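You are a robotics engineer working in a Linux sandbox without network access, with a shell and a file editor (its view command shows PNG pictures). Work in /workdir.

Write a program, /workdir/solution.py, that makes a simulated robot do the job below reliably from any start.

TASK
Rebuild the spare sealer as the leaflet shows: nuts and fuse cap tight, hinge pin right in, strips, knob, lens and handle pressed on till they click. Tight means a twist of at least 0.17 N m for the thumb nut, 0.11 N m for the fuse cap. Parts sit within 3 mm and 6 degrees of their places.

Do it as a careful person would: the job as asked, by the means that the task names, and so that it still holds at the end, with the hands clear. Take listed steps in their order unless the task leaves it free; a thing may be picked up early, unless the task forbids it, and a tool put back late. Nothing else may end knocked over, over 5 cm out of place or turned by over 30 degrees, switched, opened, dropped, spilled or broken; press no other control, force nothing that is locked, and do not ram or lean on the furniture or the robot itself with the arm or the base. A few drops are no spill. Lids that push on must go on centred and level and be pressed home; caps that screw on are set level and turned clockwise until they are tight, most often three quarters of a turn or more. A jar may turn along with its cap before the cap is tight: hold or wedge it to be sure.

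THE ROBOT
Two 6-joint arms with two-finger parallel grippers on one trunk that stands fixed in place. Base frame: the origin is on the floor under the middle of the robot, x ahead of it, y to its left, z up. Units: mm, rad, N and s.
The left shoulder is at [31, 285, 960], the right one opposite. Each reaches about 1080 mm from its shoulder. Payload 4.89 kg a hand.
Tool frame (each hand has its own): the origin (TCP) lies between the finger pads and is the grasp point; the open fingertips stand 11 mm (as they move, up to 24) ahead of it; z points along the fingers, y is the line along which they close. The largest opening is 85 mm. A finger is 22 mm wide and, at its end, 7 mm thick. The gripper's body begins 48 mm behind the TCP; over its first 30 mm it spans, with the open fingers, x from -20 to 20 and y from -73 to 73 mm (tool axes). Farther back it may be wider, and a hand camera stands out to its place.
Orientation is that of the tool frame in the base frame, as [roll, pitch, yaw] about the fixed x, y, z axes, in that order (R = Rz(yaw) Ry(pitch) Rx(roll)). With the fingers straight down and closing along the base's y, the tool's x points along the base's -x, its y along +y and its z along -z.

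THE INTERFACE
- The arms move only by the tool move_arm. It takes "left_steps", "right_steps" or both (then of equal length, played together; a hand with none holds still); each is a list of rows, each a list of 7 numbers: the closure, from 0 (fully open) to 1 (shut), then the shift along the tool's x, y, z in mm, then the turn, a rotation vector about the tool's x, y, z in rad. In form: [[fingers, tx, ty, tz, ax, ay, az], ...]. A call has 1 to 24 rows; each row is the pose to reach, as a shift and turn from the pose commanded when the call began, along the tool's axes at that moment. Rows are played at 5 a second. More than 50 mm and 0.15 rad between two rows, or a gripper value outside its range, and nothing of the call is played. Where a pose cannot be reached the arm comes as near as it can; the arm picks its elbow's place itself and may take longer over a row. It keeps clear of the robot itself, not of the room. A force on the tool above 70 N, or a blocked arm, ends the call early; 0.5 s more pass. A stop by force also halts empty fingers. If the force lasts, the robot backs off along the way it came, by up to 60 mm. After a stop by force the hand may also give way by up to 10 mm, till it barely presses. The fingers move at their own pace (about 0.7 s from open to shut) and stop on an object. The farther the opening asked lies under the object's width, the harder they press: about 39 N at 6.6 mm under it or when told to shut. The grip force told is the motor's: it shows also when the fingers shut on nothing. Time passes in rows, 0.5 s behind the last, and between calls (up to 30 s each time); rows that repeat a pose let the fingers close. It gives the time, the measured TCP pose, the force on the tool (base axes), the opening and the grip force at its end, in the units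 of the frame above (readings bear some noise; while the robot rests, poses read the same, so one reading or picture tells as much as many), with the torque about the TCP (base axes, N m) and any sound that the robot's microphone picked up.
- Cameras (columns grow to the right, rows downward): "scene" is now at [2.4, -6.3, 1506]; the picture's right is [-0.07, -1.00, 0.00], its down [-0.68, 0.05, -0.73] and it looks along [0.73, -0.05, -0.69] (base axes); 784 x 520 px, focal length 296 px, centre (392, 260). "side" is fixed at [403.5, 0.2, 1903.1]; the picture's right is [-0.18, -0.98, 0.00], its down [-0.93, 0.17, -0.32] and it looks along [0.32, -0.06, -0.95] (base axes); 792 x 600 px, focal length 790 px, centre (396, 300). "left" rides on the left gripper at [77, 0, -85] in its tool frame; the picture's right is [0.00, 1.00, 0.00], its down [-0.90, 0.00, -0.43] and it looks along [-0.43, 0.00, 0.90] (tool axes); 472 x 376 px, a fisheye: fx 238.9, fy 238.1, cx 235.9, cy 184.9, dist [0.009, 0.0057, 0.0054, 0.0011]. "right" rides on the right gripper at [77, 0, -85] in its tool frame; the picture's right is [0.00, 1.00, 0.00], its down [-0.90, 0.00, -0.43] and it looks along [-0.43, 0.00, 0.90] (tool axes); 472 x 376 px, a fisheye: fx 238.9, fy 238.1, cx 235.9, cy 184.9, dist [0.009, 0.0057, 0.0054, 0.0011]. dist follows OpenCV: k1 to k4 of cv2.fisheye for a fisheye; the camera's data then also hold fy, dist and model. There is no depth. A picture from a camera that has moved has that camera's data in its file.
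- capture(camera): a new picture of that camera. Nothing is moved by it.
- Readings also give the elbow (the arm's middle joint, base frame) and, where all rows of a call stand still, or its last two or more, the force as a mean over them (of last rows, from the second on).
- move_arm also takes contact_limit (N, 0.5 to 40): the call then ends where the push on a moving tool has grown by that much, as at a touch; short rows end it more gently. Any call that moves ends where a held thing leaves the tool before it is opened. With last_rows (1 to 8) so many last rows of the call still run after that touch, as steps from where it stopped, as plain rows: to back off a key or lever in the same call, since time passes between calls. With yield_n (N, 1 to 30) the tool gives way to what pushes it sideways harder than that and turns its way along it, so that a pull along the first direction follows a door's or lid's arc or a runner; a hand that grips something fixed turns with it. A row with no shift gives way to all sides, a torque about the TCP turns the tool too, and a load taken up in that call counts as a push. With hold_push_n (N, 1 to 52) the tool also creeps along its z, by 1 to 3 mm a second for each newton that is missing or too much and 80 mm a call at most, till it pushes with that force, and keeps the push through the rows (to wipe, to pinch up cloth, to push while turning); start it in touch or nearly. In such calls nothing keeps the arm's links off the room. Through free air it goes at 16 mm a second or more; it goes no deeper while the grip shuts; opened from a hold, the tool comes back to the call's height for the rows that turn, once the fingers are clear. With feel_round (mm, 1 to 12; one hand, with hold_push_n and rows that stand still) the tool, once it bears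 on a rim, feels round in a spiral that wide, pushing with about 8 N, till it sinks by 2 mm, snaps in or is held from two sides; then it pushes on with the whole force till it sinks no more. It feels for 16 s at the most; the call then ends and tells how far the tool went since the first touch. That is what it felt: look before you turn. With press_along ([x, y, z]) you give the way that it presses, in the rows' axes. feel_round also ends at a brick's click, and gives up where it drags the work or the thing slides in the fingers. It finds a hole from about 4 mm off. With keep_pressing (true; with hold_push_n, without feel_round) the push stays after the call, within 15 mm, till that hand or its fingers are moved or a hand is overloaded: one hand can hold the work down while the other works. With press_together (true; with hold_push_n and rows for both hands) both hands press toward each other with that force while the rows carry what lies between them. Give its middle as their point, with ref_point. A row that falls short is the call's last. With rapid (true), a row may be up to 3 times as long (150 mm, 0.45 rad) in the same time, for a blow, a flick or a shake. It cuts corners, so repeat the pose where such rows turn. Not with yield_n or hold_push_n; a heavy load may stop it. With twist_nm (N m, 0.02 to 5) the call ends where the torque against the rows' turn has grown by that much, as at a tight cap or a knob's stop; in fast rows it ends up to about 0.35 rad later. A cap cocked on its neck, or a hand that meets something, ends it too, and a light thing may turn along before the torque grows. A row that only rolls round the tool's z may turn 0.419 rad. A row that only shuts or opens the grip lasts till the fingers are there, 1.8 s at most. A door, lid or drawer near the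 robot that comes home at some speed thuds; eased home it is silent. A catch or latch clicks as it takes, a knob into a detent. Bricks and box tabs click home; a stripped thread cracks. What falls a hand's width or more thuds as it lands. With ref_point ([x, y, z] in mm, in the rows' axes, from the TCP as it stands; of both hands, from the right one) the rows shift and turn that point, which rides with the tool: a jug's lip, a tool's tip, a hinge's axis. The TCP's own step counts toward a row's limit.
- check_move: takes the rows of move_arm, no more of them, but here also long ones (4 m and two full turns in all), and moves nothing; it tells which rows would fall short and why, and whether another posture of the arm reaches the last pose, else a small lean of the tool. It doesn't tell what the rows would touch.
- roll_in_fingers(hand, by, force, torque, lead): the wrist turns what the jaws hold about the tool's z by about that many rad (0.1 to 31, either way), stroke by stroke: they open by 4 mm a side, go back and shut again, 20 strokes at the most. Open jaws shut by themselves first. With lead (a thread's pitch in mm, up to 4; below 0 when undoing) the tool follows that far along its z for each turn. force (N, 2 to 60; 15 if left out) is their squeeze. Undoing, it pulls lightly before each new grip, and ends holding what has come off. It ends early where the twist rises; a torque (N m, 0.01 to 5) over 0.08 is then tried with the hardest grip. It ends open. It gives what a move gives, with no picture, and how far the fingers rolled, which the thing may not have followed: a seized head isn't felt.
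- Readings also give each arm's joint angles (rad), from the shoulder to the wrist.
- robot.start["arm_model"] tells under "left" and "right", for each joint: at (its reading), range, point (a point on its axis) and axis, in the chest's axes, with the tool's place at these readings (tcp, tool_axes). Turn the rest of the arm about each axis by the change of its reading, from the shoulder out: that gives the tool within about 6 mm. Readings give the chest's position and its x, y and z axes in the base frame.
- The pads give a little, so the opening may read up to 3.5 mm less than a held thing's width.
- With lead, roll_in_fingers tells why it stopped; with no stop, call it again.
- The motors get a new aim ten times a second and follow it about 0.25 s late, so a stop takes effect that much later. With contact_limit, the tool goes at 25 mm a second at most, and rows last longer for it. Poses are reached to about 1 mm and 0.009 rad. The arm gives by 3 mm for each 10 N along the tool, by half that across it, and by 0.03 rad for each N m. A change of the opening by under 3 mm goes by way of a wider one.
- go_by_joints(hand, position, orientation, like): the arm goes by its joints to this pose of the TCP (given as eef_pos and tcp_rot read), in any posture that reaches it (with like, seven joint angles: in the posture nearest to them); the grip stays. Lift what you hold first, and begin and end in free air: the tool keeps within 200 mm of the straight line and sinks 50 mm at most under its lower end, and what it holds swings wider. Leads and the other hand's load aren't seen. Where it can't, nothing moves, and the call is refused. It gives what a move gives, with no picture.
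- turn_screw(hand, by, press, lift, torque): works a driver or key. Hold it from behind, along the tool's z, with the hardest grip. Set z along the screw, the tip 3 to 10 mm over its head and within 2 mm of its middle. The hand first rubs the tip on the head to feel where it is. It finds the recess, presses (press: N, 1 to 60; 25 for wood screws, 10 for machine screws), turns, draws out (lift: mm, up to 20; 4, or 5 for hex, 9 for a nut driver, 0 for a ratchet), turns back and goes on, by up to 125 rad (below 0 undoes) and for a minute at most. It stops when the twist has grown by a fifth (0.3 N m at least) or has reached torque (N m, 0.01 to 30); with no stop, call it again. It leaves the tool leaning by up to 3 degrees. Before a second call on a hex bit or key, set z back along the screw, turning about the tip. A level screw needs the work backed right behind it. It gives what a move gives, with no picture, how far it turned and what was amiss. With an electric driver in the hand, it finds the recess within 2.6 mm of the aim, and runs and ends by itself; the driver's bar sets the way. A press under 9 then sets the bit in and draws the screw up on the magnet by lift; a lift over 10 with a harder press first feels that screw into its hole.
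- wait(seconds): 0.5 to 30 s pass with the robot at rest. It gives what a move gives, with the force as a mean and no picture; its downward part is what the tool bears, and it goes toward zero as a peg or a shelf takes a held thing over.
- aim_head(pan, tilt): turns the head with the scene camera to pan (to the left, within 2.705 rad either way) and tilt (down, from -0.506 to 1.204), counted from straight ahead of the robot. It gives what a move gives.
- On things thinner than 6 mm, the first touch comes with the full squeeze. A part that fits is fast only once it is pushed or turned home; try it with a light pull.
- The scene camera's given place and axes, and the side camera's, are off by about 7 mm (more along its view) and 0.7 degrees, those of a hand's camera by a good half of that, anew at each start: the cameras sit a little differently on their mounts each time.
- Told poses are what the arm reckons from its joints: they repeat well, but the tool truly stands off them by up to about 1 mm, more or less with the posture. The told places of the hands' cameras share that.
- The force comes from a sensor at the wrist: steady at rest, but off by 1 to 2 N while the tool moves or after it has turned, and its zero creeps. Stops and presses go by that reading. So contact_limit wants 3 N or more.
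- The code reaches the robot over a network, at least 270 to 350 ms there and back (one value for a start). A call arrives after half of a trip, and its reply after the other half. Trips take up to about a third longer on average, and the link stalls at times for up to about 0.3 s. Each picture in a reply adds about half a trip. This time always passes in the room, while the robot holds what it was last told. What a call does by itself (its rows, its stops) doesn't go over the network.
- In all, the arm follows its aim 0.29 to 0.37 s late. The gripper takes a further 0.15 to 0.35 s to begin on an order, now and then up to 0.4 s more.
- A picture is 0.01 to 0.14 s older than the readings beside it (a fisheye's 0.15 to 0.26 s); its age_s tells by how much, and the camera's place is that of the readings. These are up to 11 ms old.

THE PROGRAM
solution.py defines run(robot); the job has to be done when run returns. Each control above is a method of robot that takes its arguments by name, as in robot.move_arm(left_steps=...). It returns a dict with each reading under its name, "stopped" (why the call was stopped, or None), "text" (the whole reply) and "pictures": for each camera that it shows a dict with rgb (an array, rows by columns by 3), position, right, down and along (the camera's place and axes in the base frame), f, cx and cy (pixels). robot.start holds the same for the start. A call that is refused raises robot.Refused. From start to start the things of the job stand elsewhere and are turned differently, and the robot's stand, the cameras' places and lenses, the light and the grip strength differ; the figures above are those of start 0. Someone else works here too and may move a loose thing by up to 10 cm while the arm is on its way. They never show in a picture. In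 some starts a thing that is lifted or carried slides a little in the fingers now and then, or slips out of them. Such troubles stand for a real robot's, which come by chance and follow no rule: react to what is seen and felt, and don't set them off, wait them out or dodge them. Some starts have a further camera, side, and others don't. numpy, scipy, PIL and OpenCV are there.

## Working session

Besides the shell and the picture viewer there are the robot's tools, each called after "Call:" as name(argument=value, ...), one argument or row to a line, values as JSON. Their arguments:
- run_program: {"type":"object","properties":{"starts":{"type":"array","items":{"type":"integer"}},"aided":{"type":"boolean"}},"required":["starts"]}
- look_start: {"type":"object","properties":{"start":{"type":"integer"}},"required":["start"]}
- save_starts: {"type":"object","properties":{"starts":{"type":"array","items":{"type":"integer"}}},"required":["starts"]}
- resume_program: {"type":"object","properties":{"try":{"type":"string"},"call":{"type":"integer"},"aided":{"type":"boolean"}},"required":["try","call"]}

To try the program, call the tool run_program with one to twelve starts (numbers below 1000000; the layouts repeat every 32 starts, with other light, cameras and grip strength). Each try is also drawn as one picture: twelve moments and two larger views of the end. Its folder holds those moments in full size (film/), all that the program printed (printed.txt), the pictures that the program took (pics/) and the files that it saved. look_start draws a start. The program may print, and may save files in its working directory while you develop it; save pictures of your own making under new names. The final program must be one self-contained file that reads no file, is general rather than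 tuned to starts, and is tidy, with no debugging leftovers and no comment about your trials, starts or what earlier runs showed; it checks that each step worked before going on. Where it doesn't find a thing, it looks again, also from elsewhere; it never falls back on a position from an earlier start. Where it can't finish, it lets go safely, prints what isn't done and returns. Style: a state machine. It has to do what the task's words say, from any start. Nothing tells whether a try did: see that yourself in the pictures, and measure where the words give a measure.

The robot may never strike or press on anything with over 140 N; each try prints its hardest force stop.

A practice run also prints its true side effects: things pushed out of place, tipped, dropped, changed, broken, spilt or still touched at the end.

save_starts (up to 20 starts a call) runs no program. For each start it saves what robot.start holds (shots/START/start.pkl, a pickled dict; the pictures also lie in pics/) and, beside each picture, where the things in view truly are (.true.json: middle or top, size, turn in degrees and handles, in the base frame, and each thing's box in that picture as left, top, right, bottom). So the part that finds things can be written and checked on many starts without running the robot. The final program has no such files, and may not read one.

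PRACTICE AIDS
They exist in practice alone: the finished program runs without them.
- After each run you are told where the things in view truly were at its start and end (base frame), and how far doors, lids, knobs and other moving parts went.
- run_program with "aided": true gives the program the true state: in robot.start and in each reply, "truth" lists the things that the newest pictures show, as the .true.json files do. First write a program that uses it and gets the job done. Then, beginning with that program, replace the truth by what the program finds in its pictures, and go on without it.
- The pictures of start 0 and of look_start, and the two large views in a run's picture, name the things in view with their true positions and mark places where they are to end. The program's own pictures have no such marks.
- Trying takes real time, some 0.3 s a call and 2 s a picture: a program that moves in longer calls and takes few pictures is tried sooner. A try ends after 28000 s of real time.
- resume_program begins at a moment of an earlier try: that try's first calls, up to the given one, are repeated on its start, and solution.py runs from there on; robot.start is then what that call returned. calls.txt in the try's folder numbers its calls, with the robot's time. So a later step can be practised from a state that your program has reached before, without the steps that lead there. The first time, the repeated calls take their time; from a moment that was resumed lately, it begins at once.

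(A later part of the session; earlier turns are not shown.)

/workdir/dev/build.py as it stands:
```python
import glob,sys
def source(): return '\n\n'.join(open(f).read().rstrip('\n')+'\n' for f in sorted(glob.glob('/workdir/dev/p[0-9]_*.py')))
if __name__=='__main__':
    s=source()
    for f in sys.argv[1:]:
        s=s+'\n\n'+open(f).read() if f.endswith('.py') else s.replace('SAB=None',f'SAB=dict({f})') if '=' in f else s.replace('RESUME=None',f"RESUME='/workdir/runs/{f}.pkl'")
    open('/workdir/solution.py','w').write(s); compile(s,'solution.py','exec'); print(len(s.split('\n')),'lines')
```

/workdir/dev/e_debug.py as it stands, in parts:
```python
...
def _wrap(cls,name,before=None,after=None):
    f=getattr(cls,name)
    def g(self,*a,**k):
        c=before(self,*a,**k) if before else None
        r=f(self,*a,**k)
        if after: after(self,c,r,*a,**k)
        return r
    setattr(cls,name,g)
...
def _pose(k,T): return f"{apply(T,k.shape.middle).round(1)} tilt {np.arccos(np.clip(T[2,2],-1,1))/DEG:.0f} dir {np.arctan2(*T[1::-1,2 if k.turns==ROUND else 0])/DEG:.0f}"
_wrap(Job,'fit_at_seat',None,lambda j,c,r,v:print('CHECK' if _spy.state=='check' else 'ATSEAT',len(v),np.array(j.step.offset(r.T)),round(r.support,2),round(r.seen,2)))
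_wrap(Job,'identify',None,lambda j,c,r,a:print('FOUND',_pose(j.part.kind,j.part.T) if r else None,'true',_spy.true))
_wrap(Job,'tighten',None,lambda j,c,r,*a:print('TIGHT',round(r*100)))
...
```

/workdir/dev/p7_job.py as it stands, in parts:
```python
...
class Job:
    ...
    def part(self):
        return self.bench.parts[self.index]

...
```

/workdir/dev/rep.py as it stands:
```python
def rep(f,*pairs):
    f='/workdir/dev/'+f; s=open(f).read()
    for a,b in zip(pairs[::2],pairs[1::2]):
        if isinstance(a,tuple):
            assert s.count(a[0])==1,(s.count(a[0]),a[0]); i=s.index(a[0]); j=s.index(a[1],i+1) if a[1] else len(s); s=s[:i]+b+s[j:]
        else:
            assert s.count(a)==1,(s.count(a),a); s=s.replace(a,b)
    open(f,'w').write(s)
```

Call:
run_program(
  starts=[100,101,102,103,104,105,106,107,108,109,110,111],
)

```text
start 100: the program ran to its end; ended at 1499 s after 651 calls; force stops 0; side effects: none; picture: runs/018_start100/film.png
truly, at the start (base frame, mm): ceramic bush middle [768.0, -358.0, 747.0], turned -112.0 degrees; ceramic bush middle [719.0, -501.0, 747.0], turned -104.0 degrees; insulating bar middle [773.0, 135.0, 761.0], turned 95.0 degrees; heating element middle [706.0, -100.0, 761.0], turned -93.0 degrees; glass cloth cover middle [852.0, 184.0, 749.0], turned 12.0 degrees; timer module middle [679.0, 198.0, 757.0], turned 55.0 degrees; cartridge fuse middle [848.0, -345.0, 759.0], turned 66.0 degrees; rubber buffer middle [963.0, -142.0, 761.0], turned -7.0 degrees; spare sealer arm middle [650.0, -62.0, 776.0], turned -90.0 degrees; hinge pin middle [646.0, -362.0, 746.0], turned -153.0 degrees; thumb nut middle [771.0, -283.0, 746.0], turned -159.0 degrees; thumb nut middle [959.0,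 -404.0, 746.0], turned -99.0 degrees; clamp strip middle [937.0, 278.0, 753.0], turned -1.0 degrees; clamp strip middle [863.0, 348.0, 753.0], turned 169.0 degrees; timer knob middle [759.0, -457.0, 749.0], turned -100.0 degrees; fuse cap middle [849.0, -412.0, 754.0], turned -79.0 degrees
truly, at the end (base frame, mm): ceramic bush middle [893.0, 74.0, 797.0], turned -51.0 degrees; ceramic bush middle [893.0, -165.0, 797.0], turned 6.0 degrees; insulating bar middle [893.0, -46.0, 797.0], turned -90.0 degrees; heating element middle [893.0, -46.0, 807.0], turned 90.0 degrees; glass cloth cover middle [892.0, -46.0, 799.0], turned 90.0 degrees; timer module middle [825.0, 40.0, 807.0], turned -90.0 degrees; cartridge fuse middle [825.0, -61.0, 809.0], turned 85.0 degrees; rubber buffer middle [894.0, 116.0, 811.0], turned 32.0 degrees; spare sealer arm middle [892.0, -52.0, 834.0], turned -90.0 degrees; hinge pin middle [888.0, -220.0, 829.0], turned -90.0 degrees; thumb nut middle [893.0, -165.0, 816.0], turned -118.0 degrees; thumb nut middle [893.0, 75.0, 816.0], turned -75.0 degrees; clamp strip middle [914.0, -45.0, 805.0], turned 90.0 degrees; clamp strip middle [872.0, -45.0, 805.0], turned -90.0 degrees; timer knob middle [827.0, 40.0, 825.0], turned -71.0 degrees; fuse cap middle [825.0, -60.0, 818.0], turned -97.0 degrees
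heating element: it is not in its place
clamp strip: it is no longer where it was
The sealer is rebuilt.

start 101: the program ran to its end; ended at 1236 s after 590 calls; force stops 0; side effects: none; picture: runs/018_start101/film.png
truly, at the start (base frame, mm): ceramic bush middle [649.0, -578.0, 747.0], turned -149.0 degrees; ceramic bush middle [962.0, -262.0, 747.0], turned 172.0 degrees; insulating bar middle [746.0, -114.0, 762.0], turned -90.0 degrees; heating element middle [703.0, -190.0, 761.0], turned -94.0 degrees; glass cloth cover middle [985.0, 75.0, 749.0], turned 166.0 degrees; timer module middle [721.0, 50.0, 757.0], turned -82.0 degrees; cartridge fuse middle [738.0, -523.0, 759.0], turned 9.0 degrees; rubber buffer middle [784.0, -231.0, 761.0], turned -39.0 degrees; spare sealer arm middle [650.0, -211.0, 776.0], turned -90.0 degrees; hinge pin middle [679.0, -540.0, 757.0], turned -90.0 degrees; thumb nut middle [783.0, -444.0, 746.0], turned -94.0 degrees; thumb nut middle [871.0, -506.0, 746.0], turned 67.0 degrees; clamp strip middle [706.0, 110.0, 753.0], turned -4.0 degrees; clamp strip middle [879.0, 247.0, 753.0], turned 10.0 degrees; timer knob middle [768.0, -577.0, 749.0], turned -57.0 degrees; fuse cap middle [853.0, -442.0, 754.0], turned -137.0 degrees
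truly, at the end (base frame, mm): ceramic bush middle [892.0, -75.0, 797.0], turned 22.0 degrees; ceramic bush middle [893.0, -314.0, 797.0], turned 82.0 degrees; insulating bar middle [893.0, -196.0, 797.0], turned -90.0 degrees; heating element middle [893.0, -196.0, 807.0], turned -90.0 degrees; glass cloth cover middle [893.0, -194.0, 799.0], turned -90.0 degrees; timer module middle [825.0, -109.0, 807.0], turned -90.0 degrees; cartridge fuse middle [825.0, -210.0, 809.0], turned 39.0 degrees; rubber buffer middle [893.0, -33.0, 811.0], turned -158.0 degrees; spare sealer arm middle [893.0, -201.0, 834.0], turned -90.0 degrees; hinge pin middle [889.0, -370.0, 829.0], turned -90.0 degrees; thumb nut middle [893.0, -315.0, 816.0], turned 153.0 degrees; thumb nut middle [893.0, -75.0, 816.0], turned 79.0 degrees; clamp strip middle [914.0, -195.0, 805.0], turned 90.0 degrees; clamp strip middle [872.0, -195.0, 805.0], turned 90.0 degrees; timer knob middle [828.0, -109.0, 825.0], turned -27.0 degrees; fuse cap middle [825.0, -210.0, 818.0], turned -107.0 degrees
The sealer is rebuilt.

start 102: the program ran to its end; ended at 1364 s after 599 calls; force stops 0; side effects: none; picture: runs/018_start102/film.png
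truly, at the start (base frame, mm): ceramic bush middle [837.0, -371.0, 747.0], turned -144.0 degrees; ceramic bush middle [877.0, -332.0, 747.0], turned 91.0 degrees; insulating bar middle [990.0, 99.0, 747.0], turned 91.0 degrees; heating element middle [719.0, -8.0, 761.0], turned -90.0 degrees; glass cloth cover middle [901.0, 246.0, 749.0], turned 20.0 degrees; timer module middle [620.0, 265.0, 757.0], turned 19.0 degrees; cartridge fuse middle [628.0, -228.0, 759.0], turned 15.0 degrees; rubber buffer middle [974.0, -138.0, 761.0], turned 71.0 degrees; spare sealer arm middle [650.0, -12.0, 776.0], turned -90.0 degrees; hinge pin middle [683.0, -306.0, 753.0], turned 58.0 degrees; thumb nut middle [890.0, -294.0, 746.0], turned -89.0 degrees; thumb nut middle [743.0, -258.0, 746.0], turned -78.0 degrees; clamp strip middle [830.0, 328.0, 753.0], turned -1.0 degrees; clamp strip middle [924.0, 397.0, 753.0], turned 12.0 degrees; timer knob middle [836.0, -441.0, 749.0], turned -5.0 degrees; fuse cap middle [823.0, -253.0, 754.0], turned 144.0 degrees
truly, at the end (base frame, mm): ceramic bush middle [893.0, 124.0, 797.0], turned -74.0 degrees; ceramic bush middle [892.0, -115.0, 797.0], turned 142.0 degrees; insulating bar middle [894.0, 5.0, 797.0], turned 90.0 degrees; heating element middle [893.0, 5.0, 807.0], turned -90.0 degrees; glass cloth cover middle [892.0, 5.0, 799.0], turned -90.0 degrees; timer module middle [825.0, 90.0, 807.0], turned -90.0 degrees; cartridge fuse middle [825.0, -11.0, 809.0], turned 54.0 degrees; rubber buffer middle [894.0, 165.0, 811.0], turned 62.0 degrees; spare sealer arm middle [894.0, -1.0, 834.0], turned -90.0 degrees; hinge pin middle [888.0, -170.0, 829.0], turned -90.0 degrees; thumb nut middle [893.0, 125.0, 816.0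], turned -77.0 degrees; thumb nut middle [893.0, -115.0, 816.0], turned -35.0 degrees; clamp strip middle [872.0, 5.0, 805.0], turned -90.0 degrees; clamp strip middle [914.0, 5.0, 805.0], turned -90.0 degrees; timer knob middle [827.0, 90.0, 825.0], turned 65.0 degrees; fuse cap middle [825.0, -10.0, 818.0], turned 119.0 degrees
clamp strip: it is no longer where it was
The sealer is rebuilt.

start 103: the program ran to its end; ended at 1263 s after 545 calls; force stops 0; side effects: none; picture: runs/018_start103/film.png
truly, at the start (base frame, mm): ceramic bush middle [778.0, -210.0, 747.0], turned -156.0 degrees; ceramic bush middle [900.0, -145.0, 747.0], turned -56.0 degrees; insulating bar middle [749.0, 64.0, 758.0], turned 100.0 degrees; heating element middle [702.0, 190.0, 761.0], turned -90.0 degrees; glass cloth cover middle [842.0, 459.0, 749.0], turned -7.0 degrees; timer module middle [624.0, 488.0, 757.0], turned -52.0 degrees; cartridge fuse middle [600.0, -72.0, 759.0], turned -50.0 degrees; rubber buffer middle [631.0, -255.0, 761.0], turned 114.0 degrees; spare sealer arm middle [650.0, 188.0, 776.0], turned -90.0 degrees; hinge pin middle [664.0, -217.0, 746.0], turned -104.0 degrees; thumb nut middle [811.0, -60.0, 746.0], turned -16.0 degrees; thumb nut middle [778.0, -161.0, 746.0], turned -86.0 degrees; clamp strip middle [834.0, 555.0, 753.0], turned -21.0 degrees; clamp strip middle [928.0, 626.0, 753.0], turned 170.0 degrees; timer knob middle [838.0, -326.0, 749.0], turned 43.0 degrees; fuse cap middle [934.0, -228.0, 754.0], turned 147.0 degrees
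truly, at the end (base frame, mm): ceramic bush middle [893.0, 84.0, 797.0], turned 166.0 degrees; ceramic bush middle [893.0, 324.0, 797.0], turned 57.0 degrees; insulating bar middle [894.0, 205.0, 797.0], turned 90.0 degrees; heating element middle [893.0, 205.0, 807.0], turned -90.0 degrees; glass cloth cover middle [894.0, 205.0, 799.0], turned -90.0 degrees; timer module middle [825.0, 289.0, 807.0], turned -90.0 degrees; cartridge fuse middle [825.0, 190.0, 809.0], turned -30.0 degrees; rubber buffer middle [893.0, 365.0, 811.0], turned -145.0 degrees; spare sealer arm middle [894.0, 199.0, 834.0], turned -90.0 degrees; hinge pin middle [889.0, 30.0, 829.0], turned -90.0 degrees; thumb nut middle [893.0, 85.0, 816.0], turned -58.0 degrees; thumb nut middle [893.0, 325.0, 816.0], turned -87.0 degrees; clamp strip middle [914.0, 205.0, 805.0], turned -90.0 degrees; clamp strip middle [872.0, 205.0, 805.0], turned 90.0 degrees; timer knob middle [828.0, 289.0, 825.0], turned 132.0 degrees; fuse cap middle [825.0, 190.0, 818.0], turned 174.0 degrees
The sealer is rebuilt.

start 104: the program ran to its end; ended at 2209 s after 1226 calls; force stops 0; side effects: none; picture: runs/018_start104/film.png
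truly, at the start (base frame, mm): ceramic bush middle [784.0, -241.0, 747.0], turned -84.0 degrees; ceramic bush middle [776.0, -384.0, 747.0], turned -77.0 degrees; insulating bar middle [986.0, -267.0, 747.0], turned 87.0 degrees; heating element middle [690.0, -140.0, 749.0], turned -90.0 degrees; glass cloth cover middle [879.0, 96.0, 749.0], turned 170.0 degrees; timer module middle [649.0, 284.0, 757.0], turned -2.0 degrees; cartridge fuse middle [727.0, -406.0, 759.0], turned 179.0 degrees; rubber buffer middle [752.0, -509.0, 761.0], turned -2.0 degrees; spare sealer arm middle [650.0, -161.0, 776.0], turned -90.0 degrees; hinge pin middle [609.0, -449.0, 746.0], turned 164.0 degrees; thumb nut middle [874.0, -393.0, 746.0], turned 11.0 degrees; thumb nut middle [941.0, -560.0, 746.0], turned -118.0 degrees; clamp strip middle [884.0, 185.0, 753.0], turned -3.0 degrees; clamp strip middle [783.0, 262.0, 753.0], turned -4.0 degrees; timer knob middle [788.0, -614.0, 749.0], turned 62.0 degrees; fuse cap middle [881.0, -489.0, 754.0], turned 36.0 degrees
truly, at the end (base frame, mm): ceramic bush middle [893.0, -265.0, 797.0], turned 8.0 degrees; ceramic bush middle [892.0, -25.0, 797.0], turned 13.0 degrees; insulating bar middle [893.0, -145.0, 797.0], turned 90.0 degrees; heating element middle [892.0, -146.0, 807.0], turned -90.0 degrees; glass cloth cover middle [894.0, -146.0, 799.0], turned -90.0 degrees; timer module middle [826.0, -61.0, 807.0], turned -90.0 degrees; cartridge fuse middle [826.0, -160.0, 809.0], turned -162.0 degrees; rubber buffer middle [893.0, 16.0, 811.0], turned 69.0 degrees; spare sealer arm middle [894.0, -152.0, 834.0], turned -90.0 degrees; hinge pin middle [889.0, -320.0, 829.0], turned -90.0 degrees; thumb nut middle [893.0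, -25.0, 816.0], turned -48.0 degrees; thumb nut middle [893.0, -265.0, 816.0], turned -74.0 degrees; clamp strip middle [872.0, -145.0, 805.0], turned 90.0 degrees; clamp strip middle [914.0, -145.0, 805.0], turned 90.0 degrees; timer knob middle [829.0, -61.0, 825.0], turned 112.0 degrees; fuse cap middle [825.0, -160.0, 818.0], turned 10.0 degrees
thumb nut: it did not go in
lamp lens: it is no longer where it was
The sealer is rebuilt.

start 105: the program ran to its end; ended at 1251 s after 593 calls; force stops 0; side effects: none; picture: runs/018_start105/film.png
truly, at the start (base frame, mm): ceramic bush middle [832.0, -510.0, 747.0], turned -95.0 degrees; ceramic bush middle [754.0, -632.0, 747.0], turned -76.0 degrees; insulating bar middle [696.0, -391.0, 747.0], turned -132.0 degrees; heating element middle [645.0, -372.0, 761.0], turned -134.0 degrees; glass cloth cover middle [897.0, -255.0, 749.0], turned -53.0 degrees; timer module middle [959.0, -411.0, 757.0], turned 95.0 degrees; cartridge fuse middle [453.0, -577.0, 759.0], turned -60.0 degrees; rubber buffer middle [405.0, -494.0, 761.0], turned -139.0 degrees; spare sealer arm middle [593.0, -326.0, 776.0], turned -135.0 degrees; hinge pin middle [482.0, -646.0, 746.0], turned 128.0 degrees; thumb nut middle [593.0, -627.0, 746.0], turned 84.0 degrees; thumb nut middle [577.0, -700.0, 746.0], turned -122.0 degrees; clamp strip middle [976.0, -224.0, 753.0], turned -49.0 degrees; clamp strip middle [1046.0, -177.0, 753.0], turned 133.0 degrees; timer knob middle [400.0, -657.0, 749.0], turned -90.0 degrees; fuse cap middle [539.0, -745.0, 754.0], turned -4.0 degrees
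truly, at the end (base frame, mm): ceramic bush middle [691.0, -571.0, 797.0], turned -6.0 degrees; ceramic bush middle [861.0, -402.0, 797.0], turned 16.0 degrees; insulating bar middle [776.0, -487.0, 797.0], turned -135.0 degrees; heating element middle [776.0, -486.0, 807.0], turned -135.0 degrees; glass cloth cover middle [777.0, -486.0, 799.0], turned 45.0 degrees; timer module middle [788.0, -379.0, 807.0], turned -135.0 degrees; cartridge fuse middle [718.0, -449.0, 809.0], turned -30.0 degrees; rubber buffer middle [890.0, -373.0, 811.0], turned -79.0 degrees; spare sealer arm middle [772.0, -491.0, 834.0], turned -135.0 degrees; hinge pin middle [649.0, -607.0, 829.0], turned -135.0 degrees; thumb nut middle [692.0, -571.0, 816.0], turned 26.0 degrees; thumb nut middle [861.0, -402.0, 816.0], turned -100.0 degrees; clamp strip middle [791.0, -501.0, 805.0], turned 45.0 degrees; clamp strip middle [762.0, -472.0, 805.0], turned -135.0 degrees; timer knob middle [790.0, -381.0, 825.0], turned -38.0 degrees; fuse cap middle [718.0, -449.0, 818.0], turned -37.0 degrees
thumb nut: the right hand was held up in turning
The sealer is rebuilt.

start 106: the program ran to its end; ended at 1201 s after 539 calls; force stops 0; side effects: none; picture: runs/018_start106/film.png
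truly, at the start (base frame, mm): ceramic bush middle [631.0, -547.0, 747.0], turned 83.0 degrees; ceramic bush middle [847.0, -554.0, 747.0], turned 37.0 degrees; insulating bar middle [740.0, -210.0, 765.0], turned -90.0 degrees; heating element middle [702.0, -210.0, 761.0], turned -90.0 degrees; glass cloth cover middle [810.0, 39.0, 749.0], turned -166.0 degrees; timer module middle [654.0, 80.0, 757.0], turned 124.0 degrees; cartridge fuse middle [714.0, -444.0, 759.0], turned -33.0 degrees; rubber buffer middle [964.0, -395.0, 761.0], turned 15.0 degrees; spare sealer arm middle [650.0, -211.0, 776.0], turned -90.0 degrees; hinge pin middle [825.0, -648.0, 746.0], turned 163.0 degrees; thumb nut middle [775.0, -491.0, 746.0], turned 17.0 degrees; thumb nut middle [892.0, -555.0, 746.0], turned 65.0 degrees; clamp strip middle [780.0, 152.0, 753.0], turned -169.0 degrees; clamp strip middle [959.0, 150.0, 753.0], turned -7.0 degrees; timer knob middle [688.0, -571.0, 749.0], turned 141.0 degrees; fuse cap middle [1004.0, -562.0, 754.0], turned -89.0 degrees
truly, at the end (base frame, mm): ceramic bush middle [893.0, -75.0, 797.0], turned -158.0 degrees; ceramic bush middle [893.0, -315.0, 797.0], turned 149.0 degrees; insulating bar middle [893.0, -196.0, 797.0], turned -90.0 degrees; heating element middle [892.0, -195.0, 807.0], turned -90.0 degrees; glass cloth cover middle [892.0, -196.0, 799.0], turned -90.0 degrees; timer module middle [825.0, -111.0, 807.0], turned -90.0 degrees; cartridge fuse middle [825.0, -210.0, 809.0], turned -13.0 degrees; rubber buffer middle [892.0, -34.0, 811.0], turned 74.0 degrees; spare sealer arm middle [892.0, -201.0, 834.0], turned -90.0 degrees; hinge pin middle [889.0, -370.0, 829.0], turned -90.0 degrees; thumb nut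 middle [893.0, -75.0, 816.0], turned 28.0 degrees; thumb nut middle [893.0, -315.0, 816.0], turned 3.0 degrees; clamp strip middle [914.0, -195.0, 805.0], turned -90.0 degrees; clamp strip middle [872.0, -195.0, 805.0], turned 90.0 degrees; timer knob middle [827.0, -111.0, 825.0], turned -119.0 degrees; fuse cap middle [825.0, -210.0, 818.0], turned -51.0 degrees
The sealer is rebuilt.

start 107: the program ran to its end; ended at 1307 s after 573 calls; force stops 0; side effects: none; picture: runs/018_start107/film.png
truly, at the start (base frame, mm): ceramic bush middle [945.0, 122.0, 747.0], turned -17.0 degrees; ceramic bush middle [849.0, 240.0, 747.0], turned 119.0 degrees; insulating bar middle [504.0, 544.0, 753.0], turned 134.0 degrees; heating element middle [610.0, 383.0, 761.0], turned -45.0 degrees; glass cloth cover middle [516.0, 677.0, 749.0], turned 40.0 degrees; timer module middle [479.0, 875.0, 757.0], turned -110.0 degrees; cartridge fuse middle [903.0, 237.0, 759.0], turned 66.0 degrees; rubber buffer middle [796.0, 270.0, 761.0], turned -111.0 degrees; spare sealer arm middle [574.0, 345.0, 776.0], turned -45.0 degrees; hinge pin middle [773.0, 118.0, 746.0], turned 137.0 degrees; thumb nut middle [892.0, 302.0, 746.0], turned -151.0 degrees; thumb nut middle [947.0, 285.0, 746.0], turned -117.0 degrees; clamp strip middle [476.0, 732.0, 753.0], turned 47.0 degrees; clamp strip middle [395.0, 769.0, 753.0], turned -134.0 degrees; timer knob middle [953.0, 229.0, 749.0], turned 145.0 degrees; fuse cap middle [1013.0, 238.0, 754.0], turned 130.0 degrees
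truly, at the end (base frame, mm): ceramic bush middle [819.0, 444.0, 797.0], turned -47.0 degrees; ceramic bush middle [649.0, 614.0, 797.0], turned 78.0 degrees; insulating bar middle [735.0, 529.0, 797.0], turned 135.0 degrees; heating element middle [734.0, 529.0, 807.0], turned -45.0 degrees; glass cloth cover middle [734.0, 529.0, 799.0], turned -45.0 degrees; timer module middle [626.0, 541.0, 807.0], turned -45.0 degrees; cartridge fuse middle [696.0, 470.0, 809.0], turned 86.0 degrees; rubber buffer middle [621.0, 643.0, 811.0], turned -105.0 degrees; spare sealer arm middle [739.0, 525.0, 834.0], turned -45.0 degrees; hinge pin middle [855.0, 402.0, 829.0], turned -45.0 degrees; thumb nut middle [649.0, 614.0, 816.0], turned -149.0 degrees; thumb nut middle [819.0, 444.0, 816.0], turned -163.0 degrees; clamp strip middle [749.0, 544.0, 805.0], turned -45.0 degrees; clamp strip middle [719.0, 514.0, 805.0], turned 135.0 degrees; timer knob middle [627.0, 543.0, 825.0], turned 135.0 degrees; fuse cap middle [697.0, 470.0, 818.0], turned 102.0 degrees
spare sealer arm: it did not go in
spare sealer arm: it is not in its place
The sealer is rebuilt.

start 108: the program ran to its end; ended at 1320 s after 573 calls; force stops 0; side effects: none; picture: runs/018_start108/film.png
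truly, at the start (base frame, mm): ceramic bush middle [859.0, -376.0, 747.0], turned 51.0 degrees; ceramic bush middle [900.0, -260.0, 747.0], turned 55.0 degrees; insulating bar middle [826.0, 202.0, 747.0], turned -175.0 degrees; heating element middle [722.0, -14.0, 761.0], turned -90.0 degrees; glass cloth cover middle [816.0, 244.0, 749.0], turned 7.0 degrees; timer module middle [654.0, 254.0, 757.0], turned -9.0 degrees; cartridge fuse middle [734.0, -237.0, 759.0], turned -55.0 degrees; rubber buffer middle [627.0, -306.0, 761.0], turned -5.0 degrees; spare sealer arm middle [650.0, -12.0, 776.0], turned -90.0 degrees; hinge pin middle [699.0, -434.0, 746.0], turned -178.0 degrees; thumb nut middle [833.0, -262.0, 746.0], turned 32.0 degrees; thumb nut middle [943.0, -377.0, 746.0], turned 69.0 degrees; clamp strip middle [912.0, 331.0, 753.0], turned 3.0 degrees; clamp strip middle [918.0, 412.0, 753.0], turned 13.0 degrees; timer knob middle [789.0, -350.0, 749.0], turned -81.0 degrees; fuse cap middle [725.0, -332.0, 754.0], turned 139.0 degrees
truly, at the end (base frame, mm): ceramic bush middle [893.0, -115.0, 797.0], turned 152.0 degrees; ceramic bush middle [893.0, 124.0, 797.0], turned 106.0 degrees; insulating bar middle [894.0, 5.0, 797.0], turned 90.0 degrees; heating element middle [892.0, 5.0, 807.0], turned -90.0 degrees; glass cloth cover middle [893.0, 5.0, 799.0], turned 90.0 degrees; timer module middle [825.0, 89.0, 807.0], turned -90.0 degrees; cartridge fuse middle [824.0, -10.0, 809.0], turned -36.0 degrees; rubber buffer middle [894.0, 166.0, 811.0], turned -35.0 degrees; spare sealer arm middle [893.0, -1.0, 834.0], turned -90.0 degrees; hinge pin middle [888.0, -170.0, 829.0], turned -90.0 degrees; thumb nut middle [893.0, -115.0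, 816.0], turned 64.0 degrees; thumb nut middle [893.0, 125.0, 816.0], turned 88.0 degrees; clamp strip middle [914.0, 5.0, 805.0], turned -90.0 degrees; clamp strip middle [872.0, 5.0, 805.0], turned -90.0 degrees; timer knob middle [828.0, 89.0, 825.0], turned -11.0 degrees; fuse cap middle [825.0, -10.0, 818.0], turned 108.0 degrees
The sealer is rebuilt.

start 109: the program ran to its end; ended at 1121 s after 529 calls; force stops 0; side effects: none; picture: runs/018_start109/film.png
truly, at the start (base frame, mm): ceramic bush middle [679.0, 435.0, 747.0], turned -133.0 degrees; ceramic bush middle [1021.0, 235.0, 747.0], turned 144.0 degrees; insulating bar middle [574.0, 506.0, 759.0], turned 119.0 degrees; heating element middle [610.0, 380.0, 761.0], turned -46.0 degrees; glass cloth cover middle [518.0, 646.0, 749.0], turned 36.0 degrees; timer module middle [650.0, 725.0, 757.0], turned -82.0 degrees; cartridge fuse middle [798.0, 280.0, 759.0], turned -96.0 degrees; rubber buffer middle [946.0, 123.0, 761.0], turned -174.0 degrees; spare sealer arm middle [574.0, 346.0, 776.0], turned -45.0 degrees; hinge pin middle [824.0, 167.0, 749.0], turned 131.0 degrees; thumb nut middle [832.0, 240.0, 746.0], turned 173.0 degrees; thumb nut middle [980.0, 324.0, 746.0], turned -139.0 degrees; clamp strip middle [444.0, 678.0, 753.0], turned 45.0 degrees; clamp strip middle [580.0, 865.0, 753.0], turned 37.0 degrees; timer knob middle [842.0, 86.0, 749.0], turned -60.0 degrees; fuse cap middle [997.0, 141.0, 754.0], turned 117.0 degrees
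truly, at the end (base frame, mm): ceramic bush middle [819.0, 444.0, 797.0], turned -43.0 degrees; ceramic bush middle [649.0, 613.0, 797.0], turned 113.0 degrees; insulating bar middle [734.0, 530.0, 797.0], turned 135.0 degrees; heating element middle [734.0, 529.0, 807.0], turned -45.0 degrees; glass cloth cover middle [734.0, 530.0, 799.0], turned -45.0 degrees; timer module middle [626.0, 541.0, 807.0], turned -45.0 degrees; cartridge fuse middle [697.0, 471.0, 809.0], turned -77.0 degrees; rubber buffer middle [619.0, 644.0, 811.0], turned -177.0 degrees; spare sealer arm middle [739.0, 525.0, 834.0], turned -45.0 degrees; hinge pin middle [854.0, 403.0, 829.0], turned -45.0 degrees; thumb nut middle [819.0, 444.0, 816.0], turned 144.0 degrees; thumb nut middle [649.0, 614.0, 816.0], turned -128.0 degrees; clamp strip middle [749.0, 544.0, 805.0], turned -45.0 degrees; clamp strip middle [719.0, 514.0, 805.0], turned -45.0 degrees; timer knob middle [628.0, 543.0, 825.0], turned -20.0 degrees; fuse cap middle [696.0, 470.0, 818.0], turned 75.0 degrees
The sealer is rebuilt.

start 110: the program ran to its end; ended at 1335 s after 574 calls; force stops 0; side effects: none; picture: runs/018_start110/film.png
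truly, at the start (base frame, mm): ceramic bush middle [980.0, -74.0, 747.0], turned -32.0 degrees; ceramic bush middle [722.0, -308.0, 747.0], turned -1.0 degrees; insulating bar middle [767.0, 47.0, 747.0], turned 92.0 degrees; heating element middle [712.0, -79.0, 761.0], turned -87.0 degrees; glass cloth cover middle [911.0, 212.0, 749.0], turned -176.0 degrees; timer module middle [662.0, 207.0, 757.0], turned -107.0 degrees; cartridge fuse middle [791.0, -285.0, 759.0], turned 160.0 degrees; rubber buffer middle [853.0, -264.0, 761.0], turned -37.0 degrees; spare sealer arm middle [650.0, -62.0, 776.0], turned -90.0 degrees; hinge pin middle [780.0, -358.0, 746.0], turned 32.0 degrees; thumb nut middle [909.0, -296.0, 746.0], turned -74.0 degrees; thumb nut middle [813.0, -451.0, 746.0], turned -122.0 degrees; clamp strip middle [854.0, 298.0, 753.0], turned -162.0 degrees; clamp strip middle [693.0, 409.0, 753.0], turned -170.0 degrees; timer knob middle [706.0, -455.0, 749.0], turned 23.0 degrees; fuse cap middle [849.0, -359.0, 754.0], turned 26.0 degrees
truly, at the end (base frame, mm): ceramic bush middle [893.0, -166.0, 797.0], turned -110.0 degrees; ceramic bush middle [893.0, 74.0, 797.0], turned -68.0 degrees; insulating bar middle [894.0, -46.0, 797.0], turned -90.0 degrees; heating element middle [893.0, -45.0, 807.0], turned -90.0 degrees; glass cloth cover middle [893.0, -45.0, 799.0], turned 90.0 degrees; timer module middle [826.0, 39.0, 807.0], turned -90.0 degrees; cartridge fuse middle [826.0, -61.0, 809.0], turned -180.0 degrees; rubber buffer middle [892.0, 116.0, 811.0], turned -64.0 degrees; spare sealer arm middle [893.0, -51.0, 834.0], turned -90.0 degrees; hinge pin middle [888.0, -221.0, 829.0], turned -90.0 degrees; thumb nut middle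 [893.0, 75.0, 816.0], turned -109.0 degrees; thumb nut middle [893.0, -165.0, 816.0], turned -79.0 degrees; clamp strip middle [872.0, -45.0, 805.0], turned 90.0 degrees; clamp strip middle [914.0, -45.0, 805.0], turned -90.0 degrees; timer knob middle [829.0, 39.0, 825.0], turned 63.0 degrees; fuse cap middle [825.0, -60.0, 818.0], turned -1.0 degrees
The sealer is rebuilt.

start 111: the program ran to its end; ended at 1419 s after 677 calls; force stops 0; side effects: none; picture: runs/018_start111/film.png
truly, at the start (base frame, mm): ceramic bush middle [940.0, -490.0, 747.0], turned -117.0 degrees; ceramic bush middle [784.0, -409.0, 747.0], turned -112.0 degrees; insulating bar middle [740.0, -110.0, 765.0], turned -90.0 degrees; heating element middle [702.0, -110.0, 761.0], turned -90.0 degrees; glass cloth cover middle [906.0, 155.0, 749.0], turned 4.0 degrees; timer module middle [734.0, 291.0, 757.0], turned 41.0 degrees; cartridge fuse middle [844.0, -336.0, 759.0], turned 171.0 degrees; rubber buffer middle [826.0, -420.0, 761.0], turned 17.0 degrees; spare sealer arm middle [650.0, -111.0, 776.0], turned -90.0 degrees; hinge pin middle [787.0, -369.0, 746.0], turned -87.0 degrees; thumb nut middle [939.0, -386.0, 746.0], turned -111.0 degrees; thumb nut middle [881.0, -411.0, 746.0], turned -158.0 degrees; clamp strip middle [960.0, 248.0, 753.0], turned 0.0 degrees; clamp strip middle [964.0, 335.0, 753.0], turned -26.0 degrees; timer knob middle [737.0, -417.0, 749.0], turned -60.0 degrees; fuse cap middle [735.0, -535.0, 754.0], turned 64.0 degrees
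truly, at the end (base frame, mm): ceramic bush middle [892.0, 25.0, 797.0], turned -30.0 degrees; ceramic bush middle [893.0, -215.0, 797.0], turned -14.0 degrees; insulating bar middle [893.0, -96.0, 797.0], turned -90.0 degrees; heating element middle [892.0, -96.0, 807.0], turned -90.0 degrees; glass cloth cover middle [893.0, -95.0, 799.0], turned 90.0 degrees; timer module middle [825.0, -10.0, 807.0], turned -90.0 degrees; cartridge fuse middle [824.0, -110.0, 809.0], turned -179.0 degrees; rubber buffer middle [893.0, 67.0, 811.0], turned 78.0 degrees; spare sealer arm middle [893.0, -101.0, 834.0], turned -90.0 degrees; hinge pin middle [889.0, -270.0, 829.0], turned -90.0 degrees; thumb nut middle [893.0, 25.0, 816.0], turned -100.0 degrees; thumb nut middle [893.0, -215.0, 816.0], turned -117.0 degrees; clamp strip middle [914.0, -95.0, 805.0], turned 90.0 degrees; clamp strip middle [872.0, -95.0, 805.0], turned -90.0 degrees; timer knob middle [828.0, -10.0, 825.0], turned -33.0 degrees; fuse cap middle [825.0, -110.0, 818.0], turned 56.0 degrees
heating element: it is not in its place
The sealer is rebuilt.
```

```bash
cd /workdir && cp solution.py dev/clean_018.py && mkdir -p dev/bak5 && cp dev/p*.py dev/bak5/ && ls runs/018_start104 runs/018_start104/film && head -5 runs/018_start104/calls.txt && ls runs/018_start104/pics | wc -l && ls runs/018_start104/pics | head -5
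```

```text
runs/018_start104:
calls.txt
film
film.png
pics
printed.txt
solution.py

runs/018_start104/film:
00_0s.png
01_51s.png
02_127s.png
03_212s.png
04_339s.png
05_519s.png
06_790s.png
07_974s.png
08_1199s.png
09_1483s.png
10_1835s.png
11_2209s.png
1 4.6 s move_arm
2 8.0 s move_arm
3 8.3 s capture
4 11.1 s move_arm
5 11.4 s capture
274
000_left.json
000_left.png
000_right.json
000_right.png
000_scene.json
```

View /workdir/runs/018_start104/film.png

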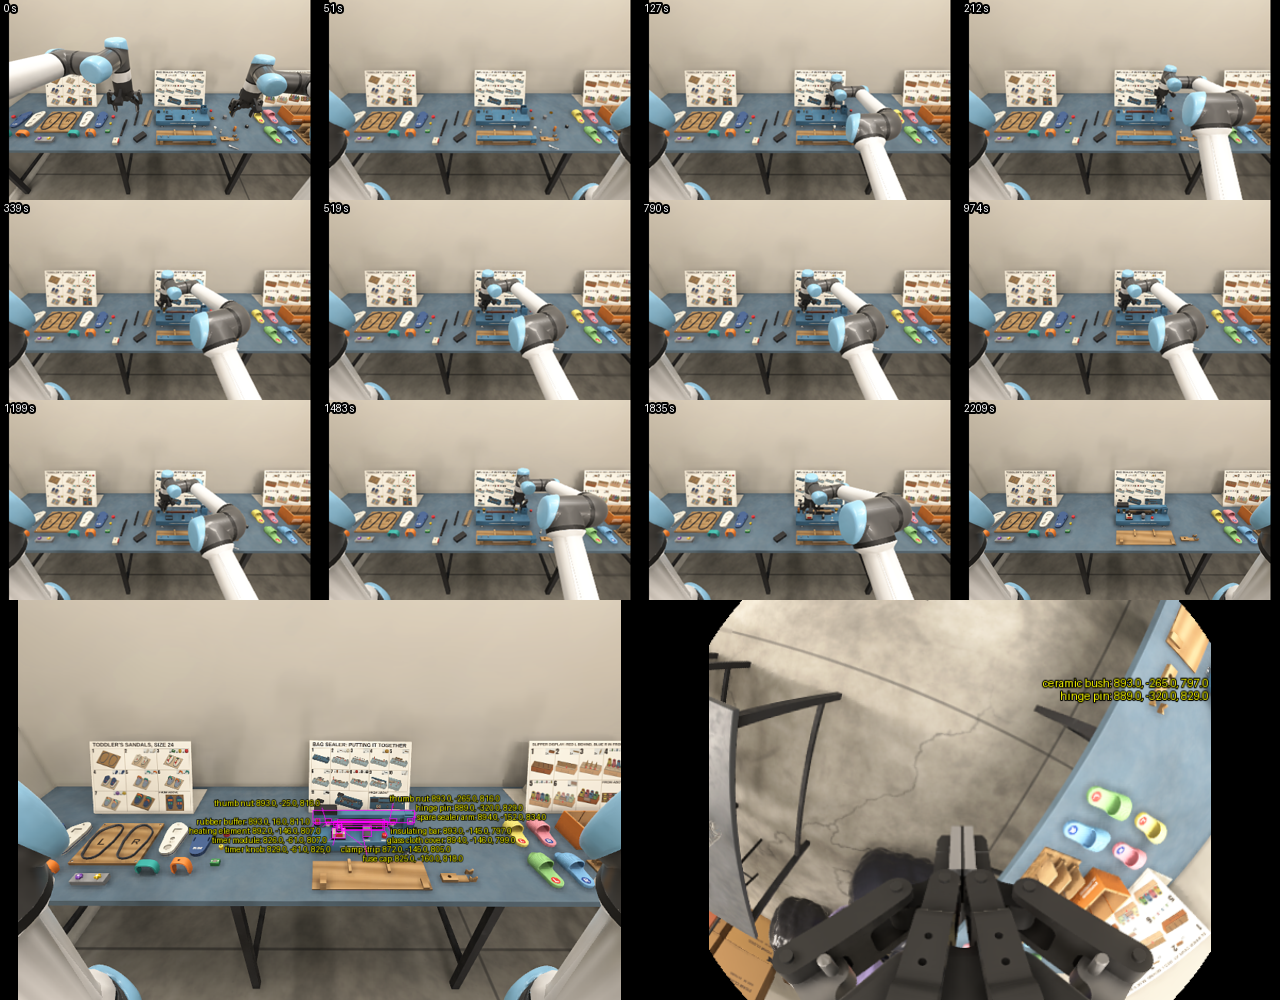

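```bash
cd /workdir && cat > dev/fin.py <<'E'
import sys,glob,cv2,json,numpy as np
ims=[]
for r in sorted(glob.glob(f'/workdir/runs/{sys.argv[1]}')):
    ps=sorted((p for p in glob.glob(r+'/pics/*.png') if 'left' in p or 'right' in p),key=lambda p:int(p.split('/')[-1].split('_')[0]))
    best=None
    for p in ps[-3:]:
        im=cv2.imread(p).astype(int); red=((im[...,2]>1.9*im[...,1])&(im[...,2]>1.9*im[...,0])&(im[...,2]>80))[40:-60,40:-40].sum()
        if best is None or red>best[0]: best=(red,p)
    im=cv2.resize(cv2.imread(best[1]),(400,319),interpolation=cv2.INTER_AREA); cv2.putText(im,r.split('start')[-1],(5,20),0,.7,(0,255,255),2); ims.append(im)
while len(ims)%4: ims.append(ims[0]*0)
cv2.imwrite('/workdir/v/a.png',np.vstack([np.hstack(ims[i:i+4]) for i in range(0,len(ims),4)]))
E
python3 dev/fin.py '018*'; grep capture runs/018_start104/calls.txt | awk '{printf "%s:%d ", $1,$2}' | cut -c1-900
```

```text
3:8 5:11 7:14 9:19 11:22 13:25 15:29 17:32 19:35 21:38 23:41 25:44 28:56 30:59 32:62 34:65 36:69 38:73 40:76 42:79 44:82 46:85 48:89 50:92 52:119 57:131 59:133 66:147 68:151 70:153 72:158 74:163 79:177 81:178 88:193 90:198 95:210 97:212 104:230 106:239 111:249 118:261 123:272 125:274 133:296 135:300 137:303 139:307 141:313 147:328 149:330 156:344 833:1301 835:1307 840:1319 842:1321 852:1352 854:1354 861:1370 912:1492 914:1499 919:1512 921:1514 930:1548 932:1552 934:1554 936:1558 939:1573 944:1583 953:1608 958:1620 960:1621 968:1637 970:1641 972:1644 974:1648 977:1661 982:1672 991:1694 996:1706 998:1708 1006:1723 1008:1727 1010:1730 1012:1734 1014:1741 1020:1755 1022:1757 1029:1775 1031:1781 1036:1792 1038:1794 1044:1805 1046:1811 1051:1824 1053:1826 1059:1835 1061:1840 1065:1846 1067:1850 1069:1856 1071:1860 1073:1865 1075:1870 1077:1876 1082:1888 1084:1890 1091:1902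 1093:1907 1098:1919 
```

View /workdir/v/a.png

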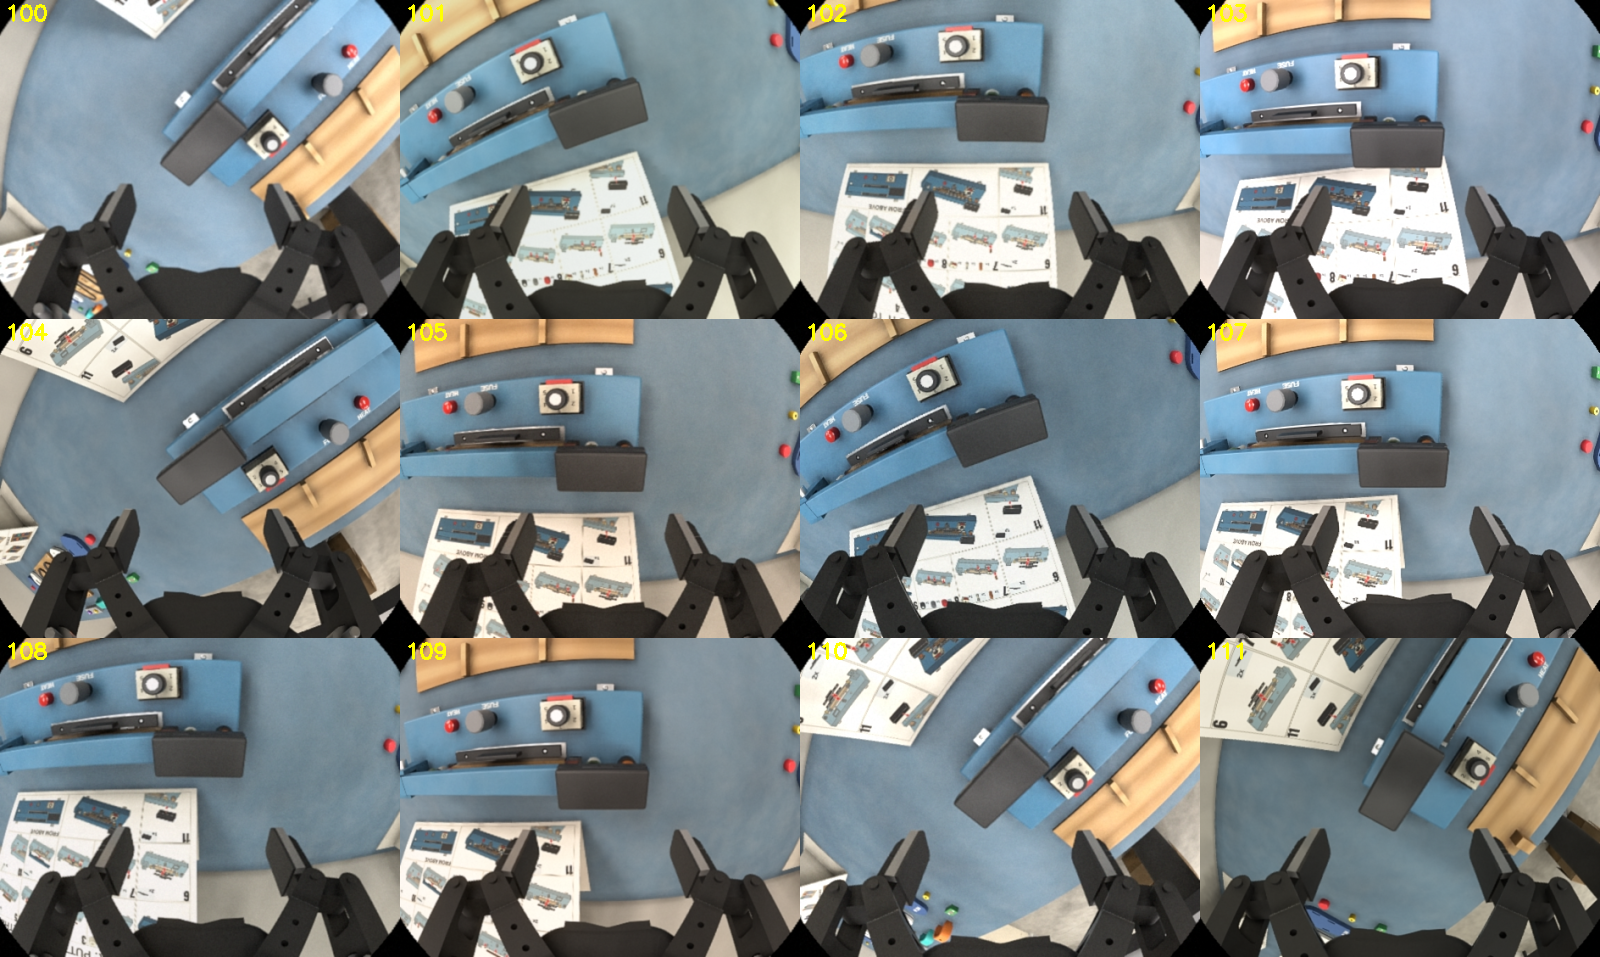

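```bash
cd /workdir/dev && python3 - <<'E'
from rep import rep
rep('e_debug.py',
"_wrap(Job,'identify',None,lambda j,c,r,a:print('FOUND',_pose(j.part.kind,j.part.T) if r else None,'true',_spy.true))",
"_wrap(Job,'search',None,lambda j,c,r:print('FOUND',_pose(j.part.kind,j.part.T),'true',_spy.true))")
E
cd /workdir && python3 dev/build.py dev/e_debug.py && python3 -c "import solution" && df -h /workdir | tail -1; cat dev/sm.py dev/tw.py
```

```text
2519 lines
/dev/vda        252G  9.1G   73G  12% /
"""one line a step: sm.py RUN_GLOB [filter]"""
import sys,re,glob
num=lambda s:[float(x) for x in re.findall(r'-?\d+\.?\d*',s)]
for f in sorted(glob.glob(f'/workdir/runs/{sys.argv[1]}/log.txt')):
    out=[]; idx=None; last=''
    for l in open(f):
        l=re.sub(r' +',' ',l.strip()).replace('[ ','[').replace(' ]',']')
        if l.startswith('=='): last=l
        if l.startswith('== plan') and l.split()[2]!=idx: idx=l.split()[2]; out.append(f"{idx} {l.split()[-4]} #{l.split()[-2][4:]}")
        elif l.startswith('SEEK') and 'None' in l and not out: print('  ',l)
        elif not out:
            if re.match(r'[a-zN][a-z ]+:|Traceback|.*Error',l): print('  ',l[:100])
        elif l.startswith('PLAN'): out[-1]+=' '+l.split()[1]
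        elif l.startswith('HELD'):
            n=num(l)
            if max(map(abs,n))>1.9: out[-1]+=f' H({n[0]:.0f},{n[2]:.0f},{n[4]:.0f}d)'
        elif l.startswith('OVER'):
            t=f' o{num(l)[2]:.0f}'.replace('-0','0')
            if not out[-1].endswith(t) and not out[-1].endswith(t+' snap'): out[-1]+=t
        elif l.startswith('#'):
            out[-1]+=' feel'*('feel_' in l)+' SLIP'*('left the tool' in l)+''.join(' '+x for x in re.findall(r"heard': '([^']*)",l) if x!='thud')
        elif l.startswith('CHECK'): n=num(l); out[-1]+=f' C{n[0]:.0f}({n[1]:.1f},{n[2]:.1f}){n[3]*100:.0f}'
        elif l.startswith('TIGHT'): out[-1]+=' T'+l[6:]
        elif l.startswith('SEEK'): out[-1]+=' moved:'+l.split('[')[0].split()[-1]
        elif l.startswith('FOUND'):
            a,b=l.split('true'); n=num(a); t=num(b); t=[t[i:i+5] for i in range(0,len(t),5)]
            if n and t: e=min(t,key=lambda q:sum((u-v)**2 for u,v in zip(q[:3],n))); out[-1]+=f" F(z{n[2]:.0f} t{n[3]:.0f}/{e[4]:.0f} e{sum((u-v)**2 for u,v in zip(e[:3],n))**.5:.0f})"
            else: out[-1]+=f' F(z{n[2]:.0f} t{n[3]:.0f})' if n else ' F-'
        elif re.match('== (drag|press|hand_over|set_down)',l): out[-1]+=' '+l.split()[1][:5].strip('_')
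        elif l.startswith('Not fitted'): out[-1]+=' !UNFINISHED'
        elif re.match(r'[a-z][a-z ]+:|Traceback|.*Error',l): out[-1]+=' !'+('drop' if 'purpose' in l else l.split(':',1)[-1].replace('the ','').replace('it ','').strip()[:40])
    print('--',f.split('/')[-2],*last.split()[1:3],*last.split()[-3:])
    pat=sys.argv[2] if len(sys.argv)>2 else ''
    for o in out:
        if re.search(pat,o): print(o[:int(sys.argv[3]) if len(sys.argv)>3 else 330])
"""tw.py RUN : twist series of tighten phases"""
import sys,re,glob
for f in sorted(glob.glob(f'/workdir/runs/{sys.argv[1]}/log.txt')):
    cur=[];st='';n=0;first=None
    for l in open(f):
        if l.startswith('=='): st=l.split()[1:3]; cur=[]; n=0
        m=re.search(r'#(\d+) t\d+ [lr](\d+) .* M (\S+) (\S+) (\S+) g (\S+) (\S+)',l)
        if m and st and st[0]=='screw':
            if int(m[2])>8 and float(m[7])>2.5: n+=1
            if float(m[7])>15: cur.append(round(float(m[5])*100)); g=m[7]
        if l.startswith('TIGHT'): print(f.split('/')[-2][9:],st[1],'strokes',n,'grip',g,l.split()[1][0],*cur); cur=[]
```

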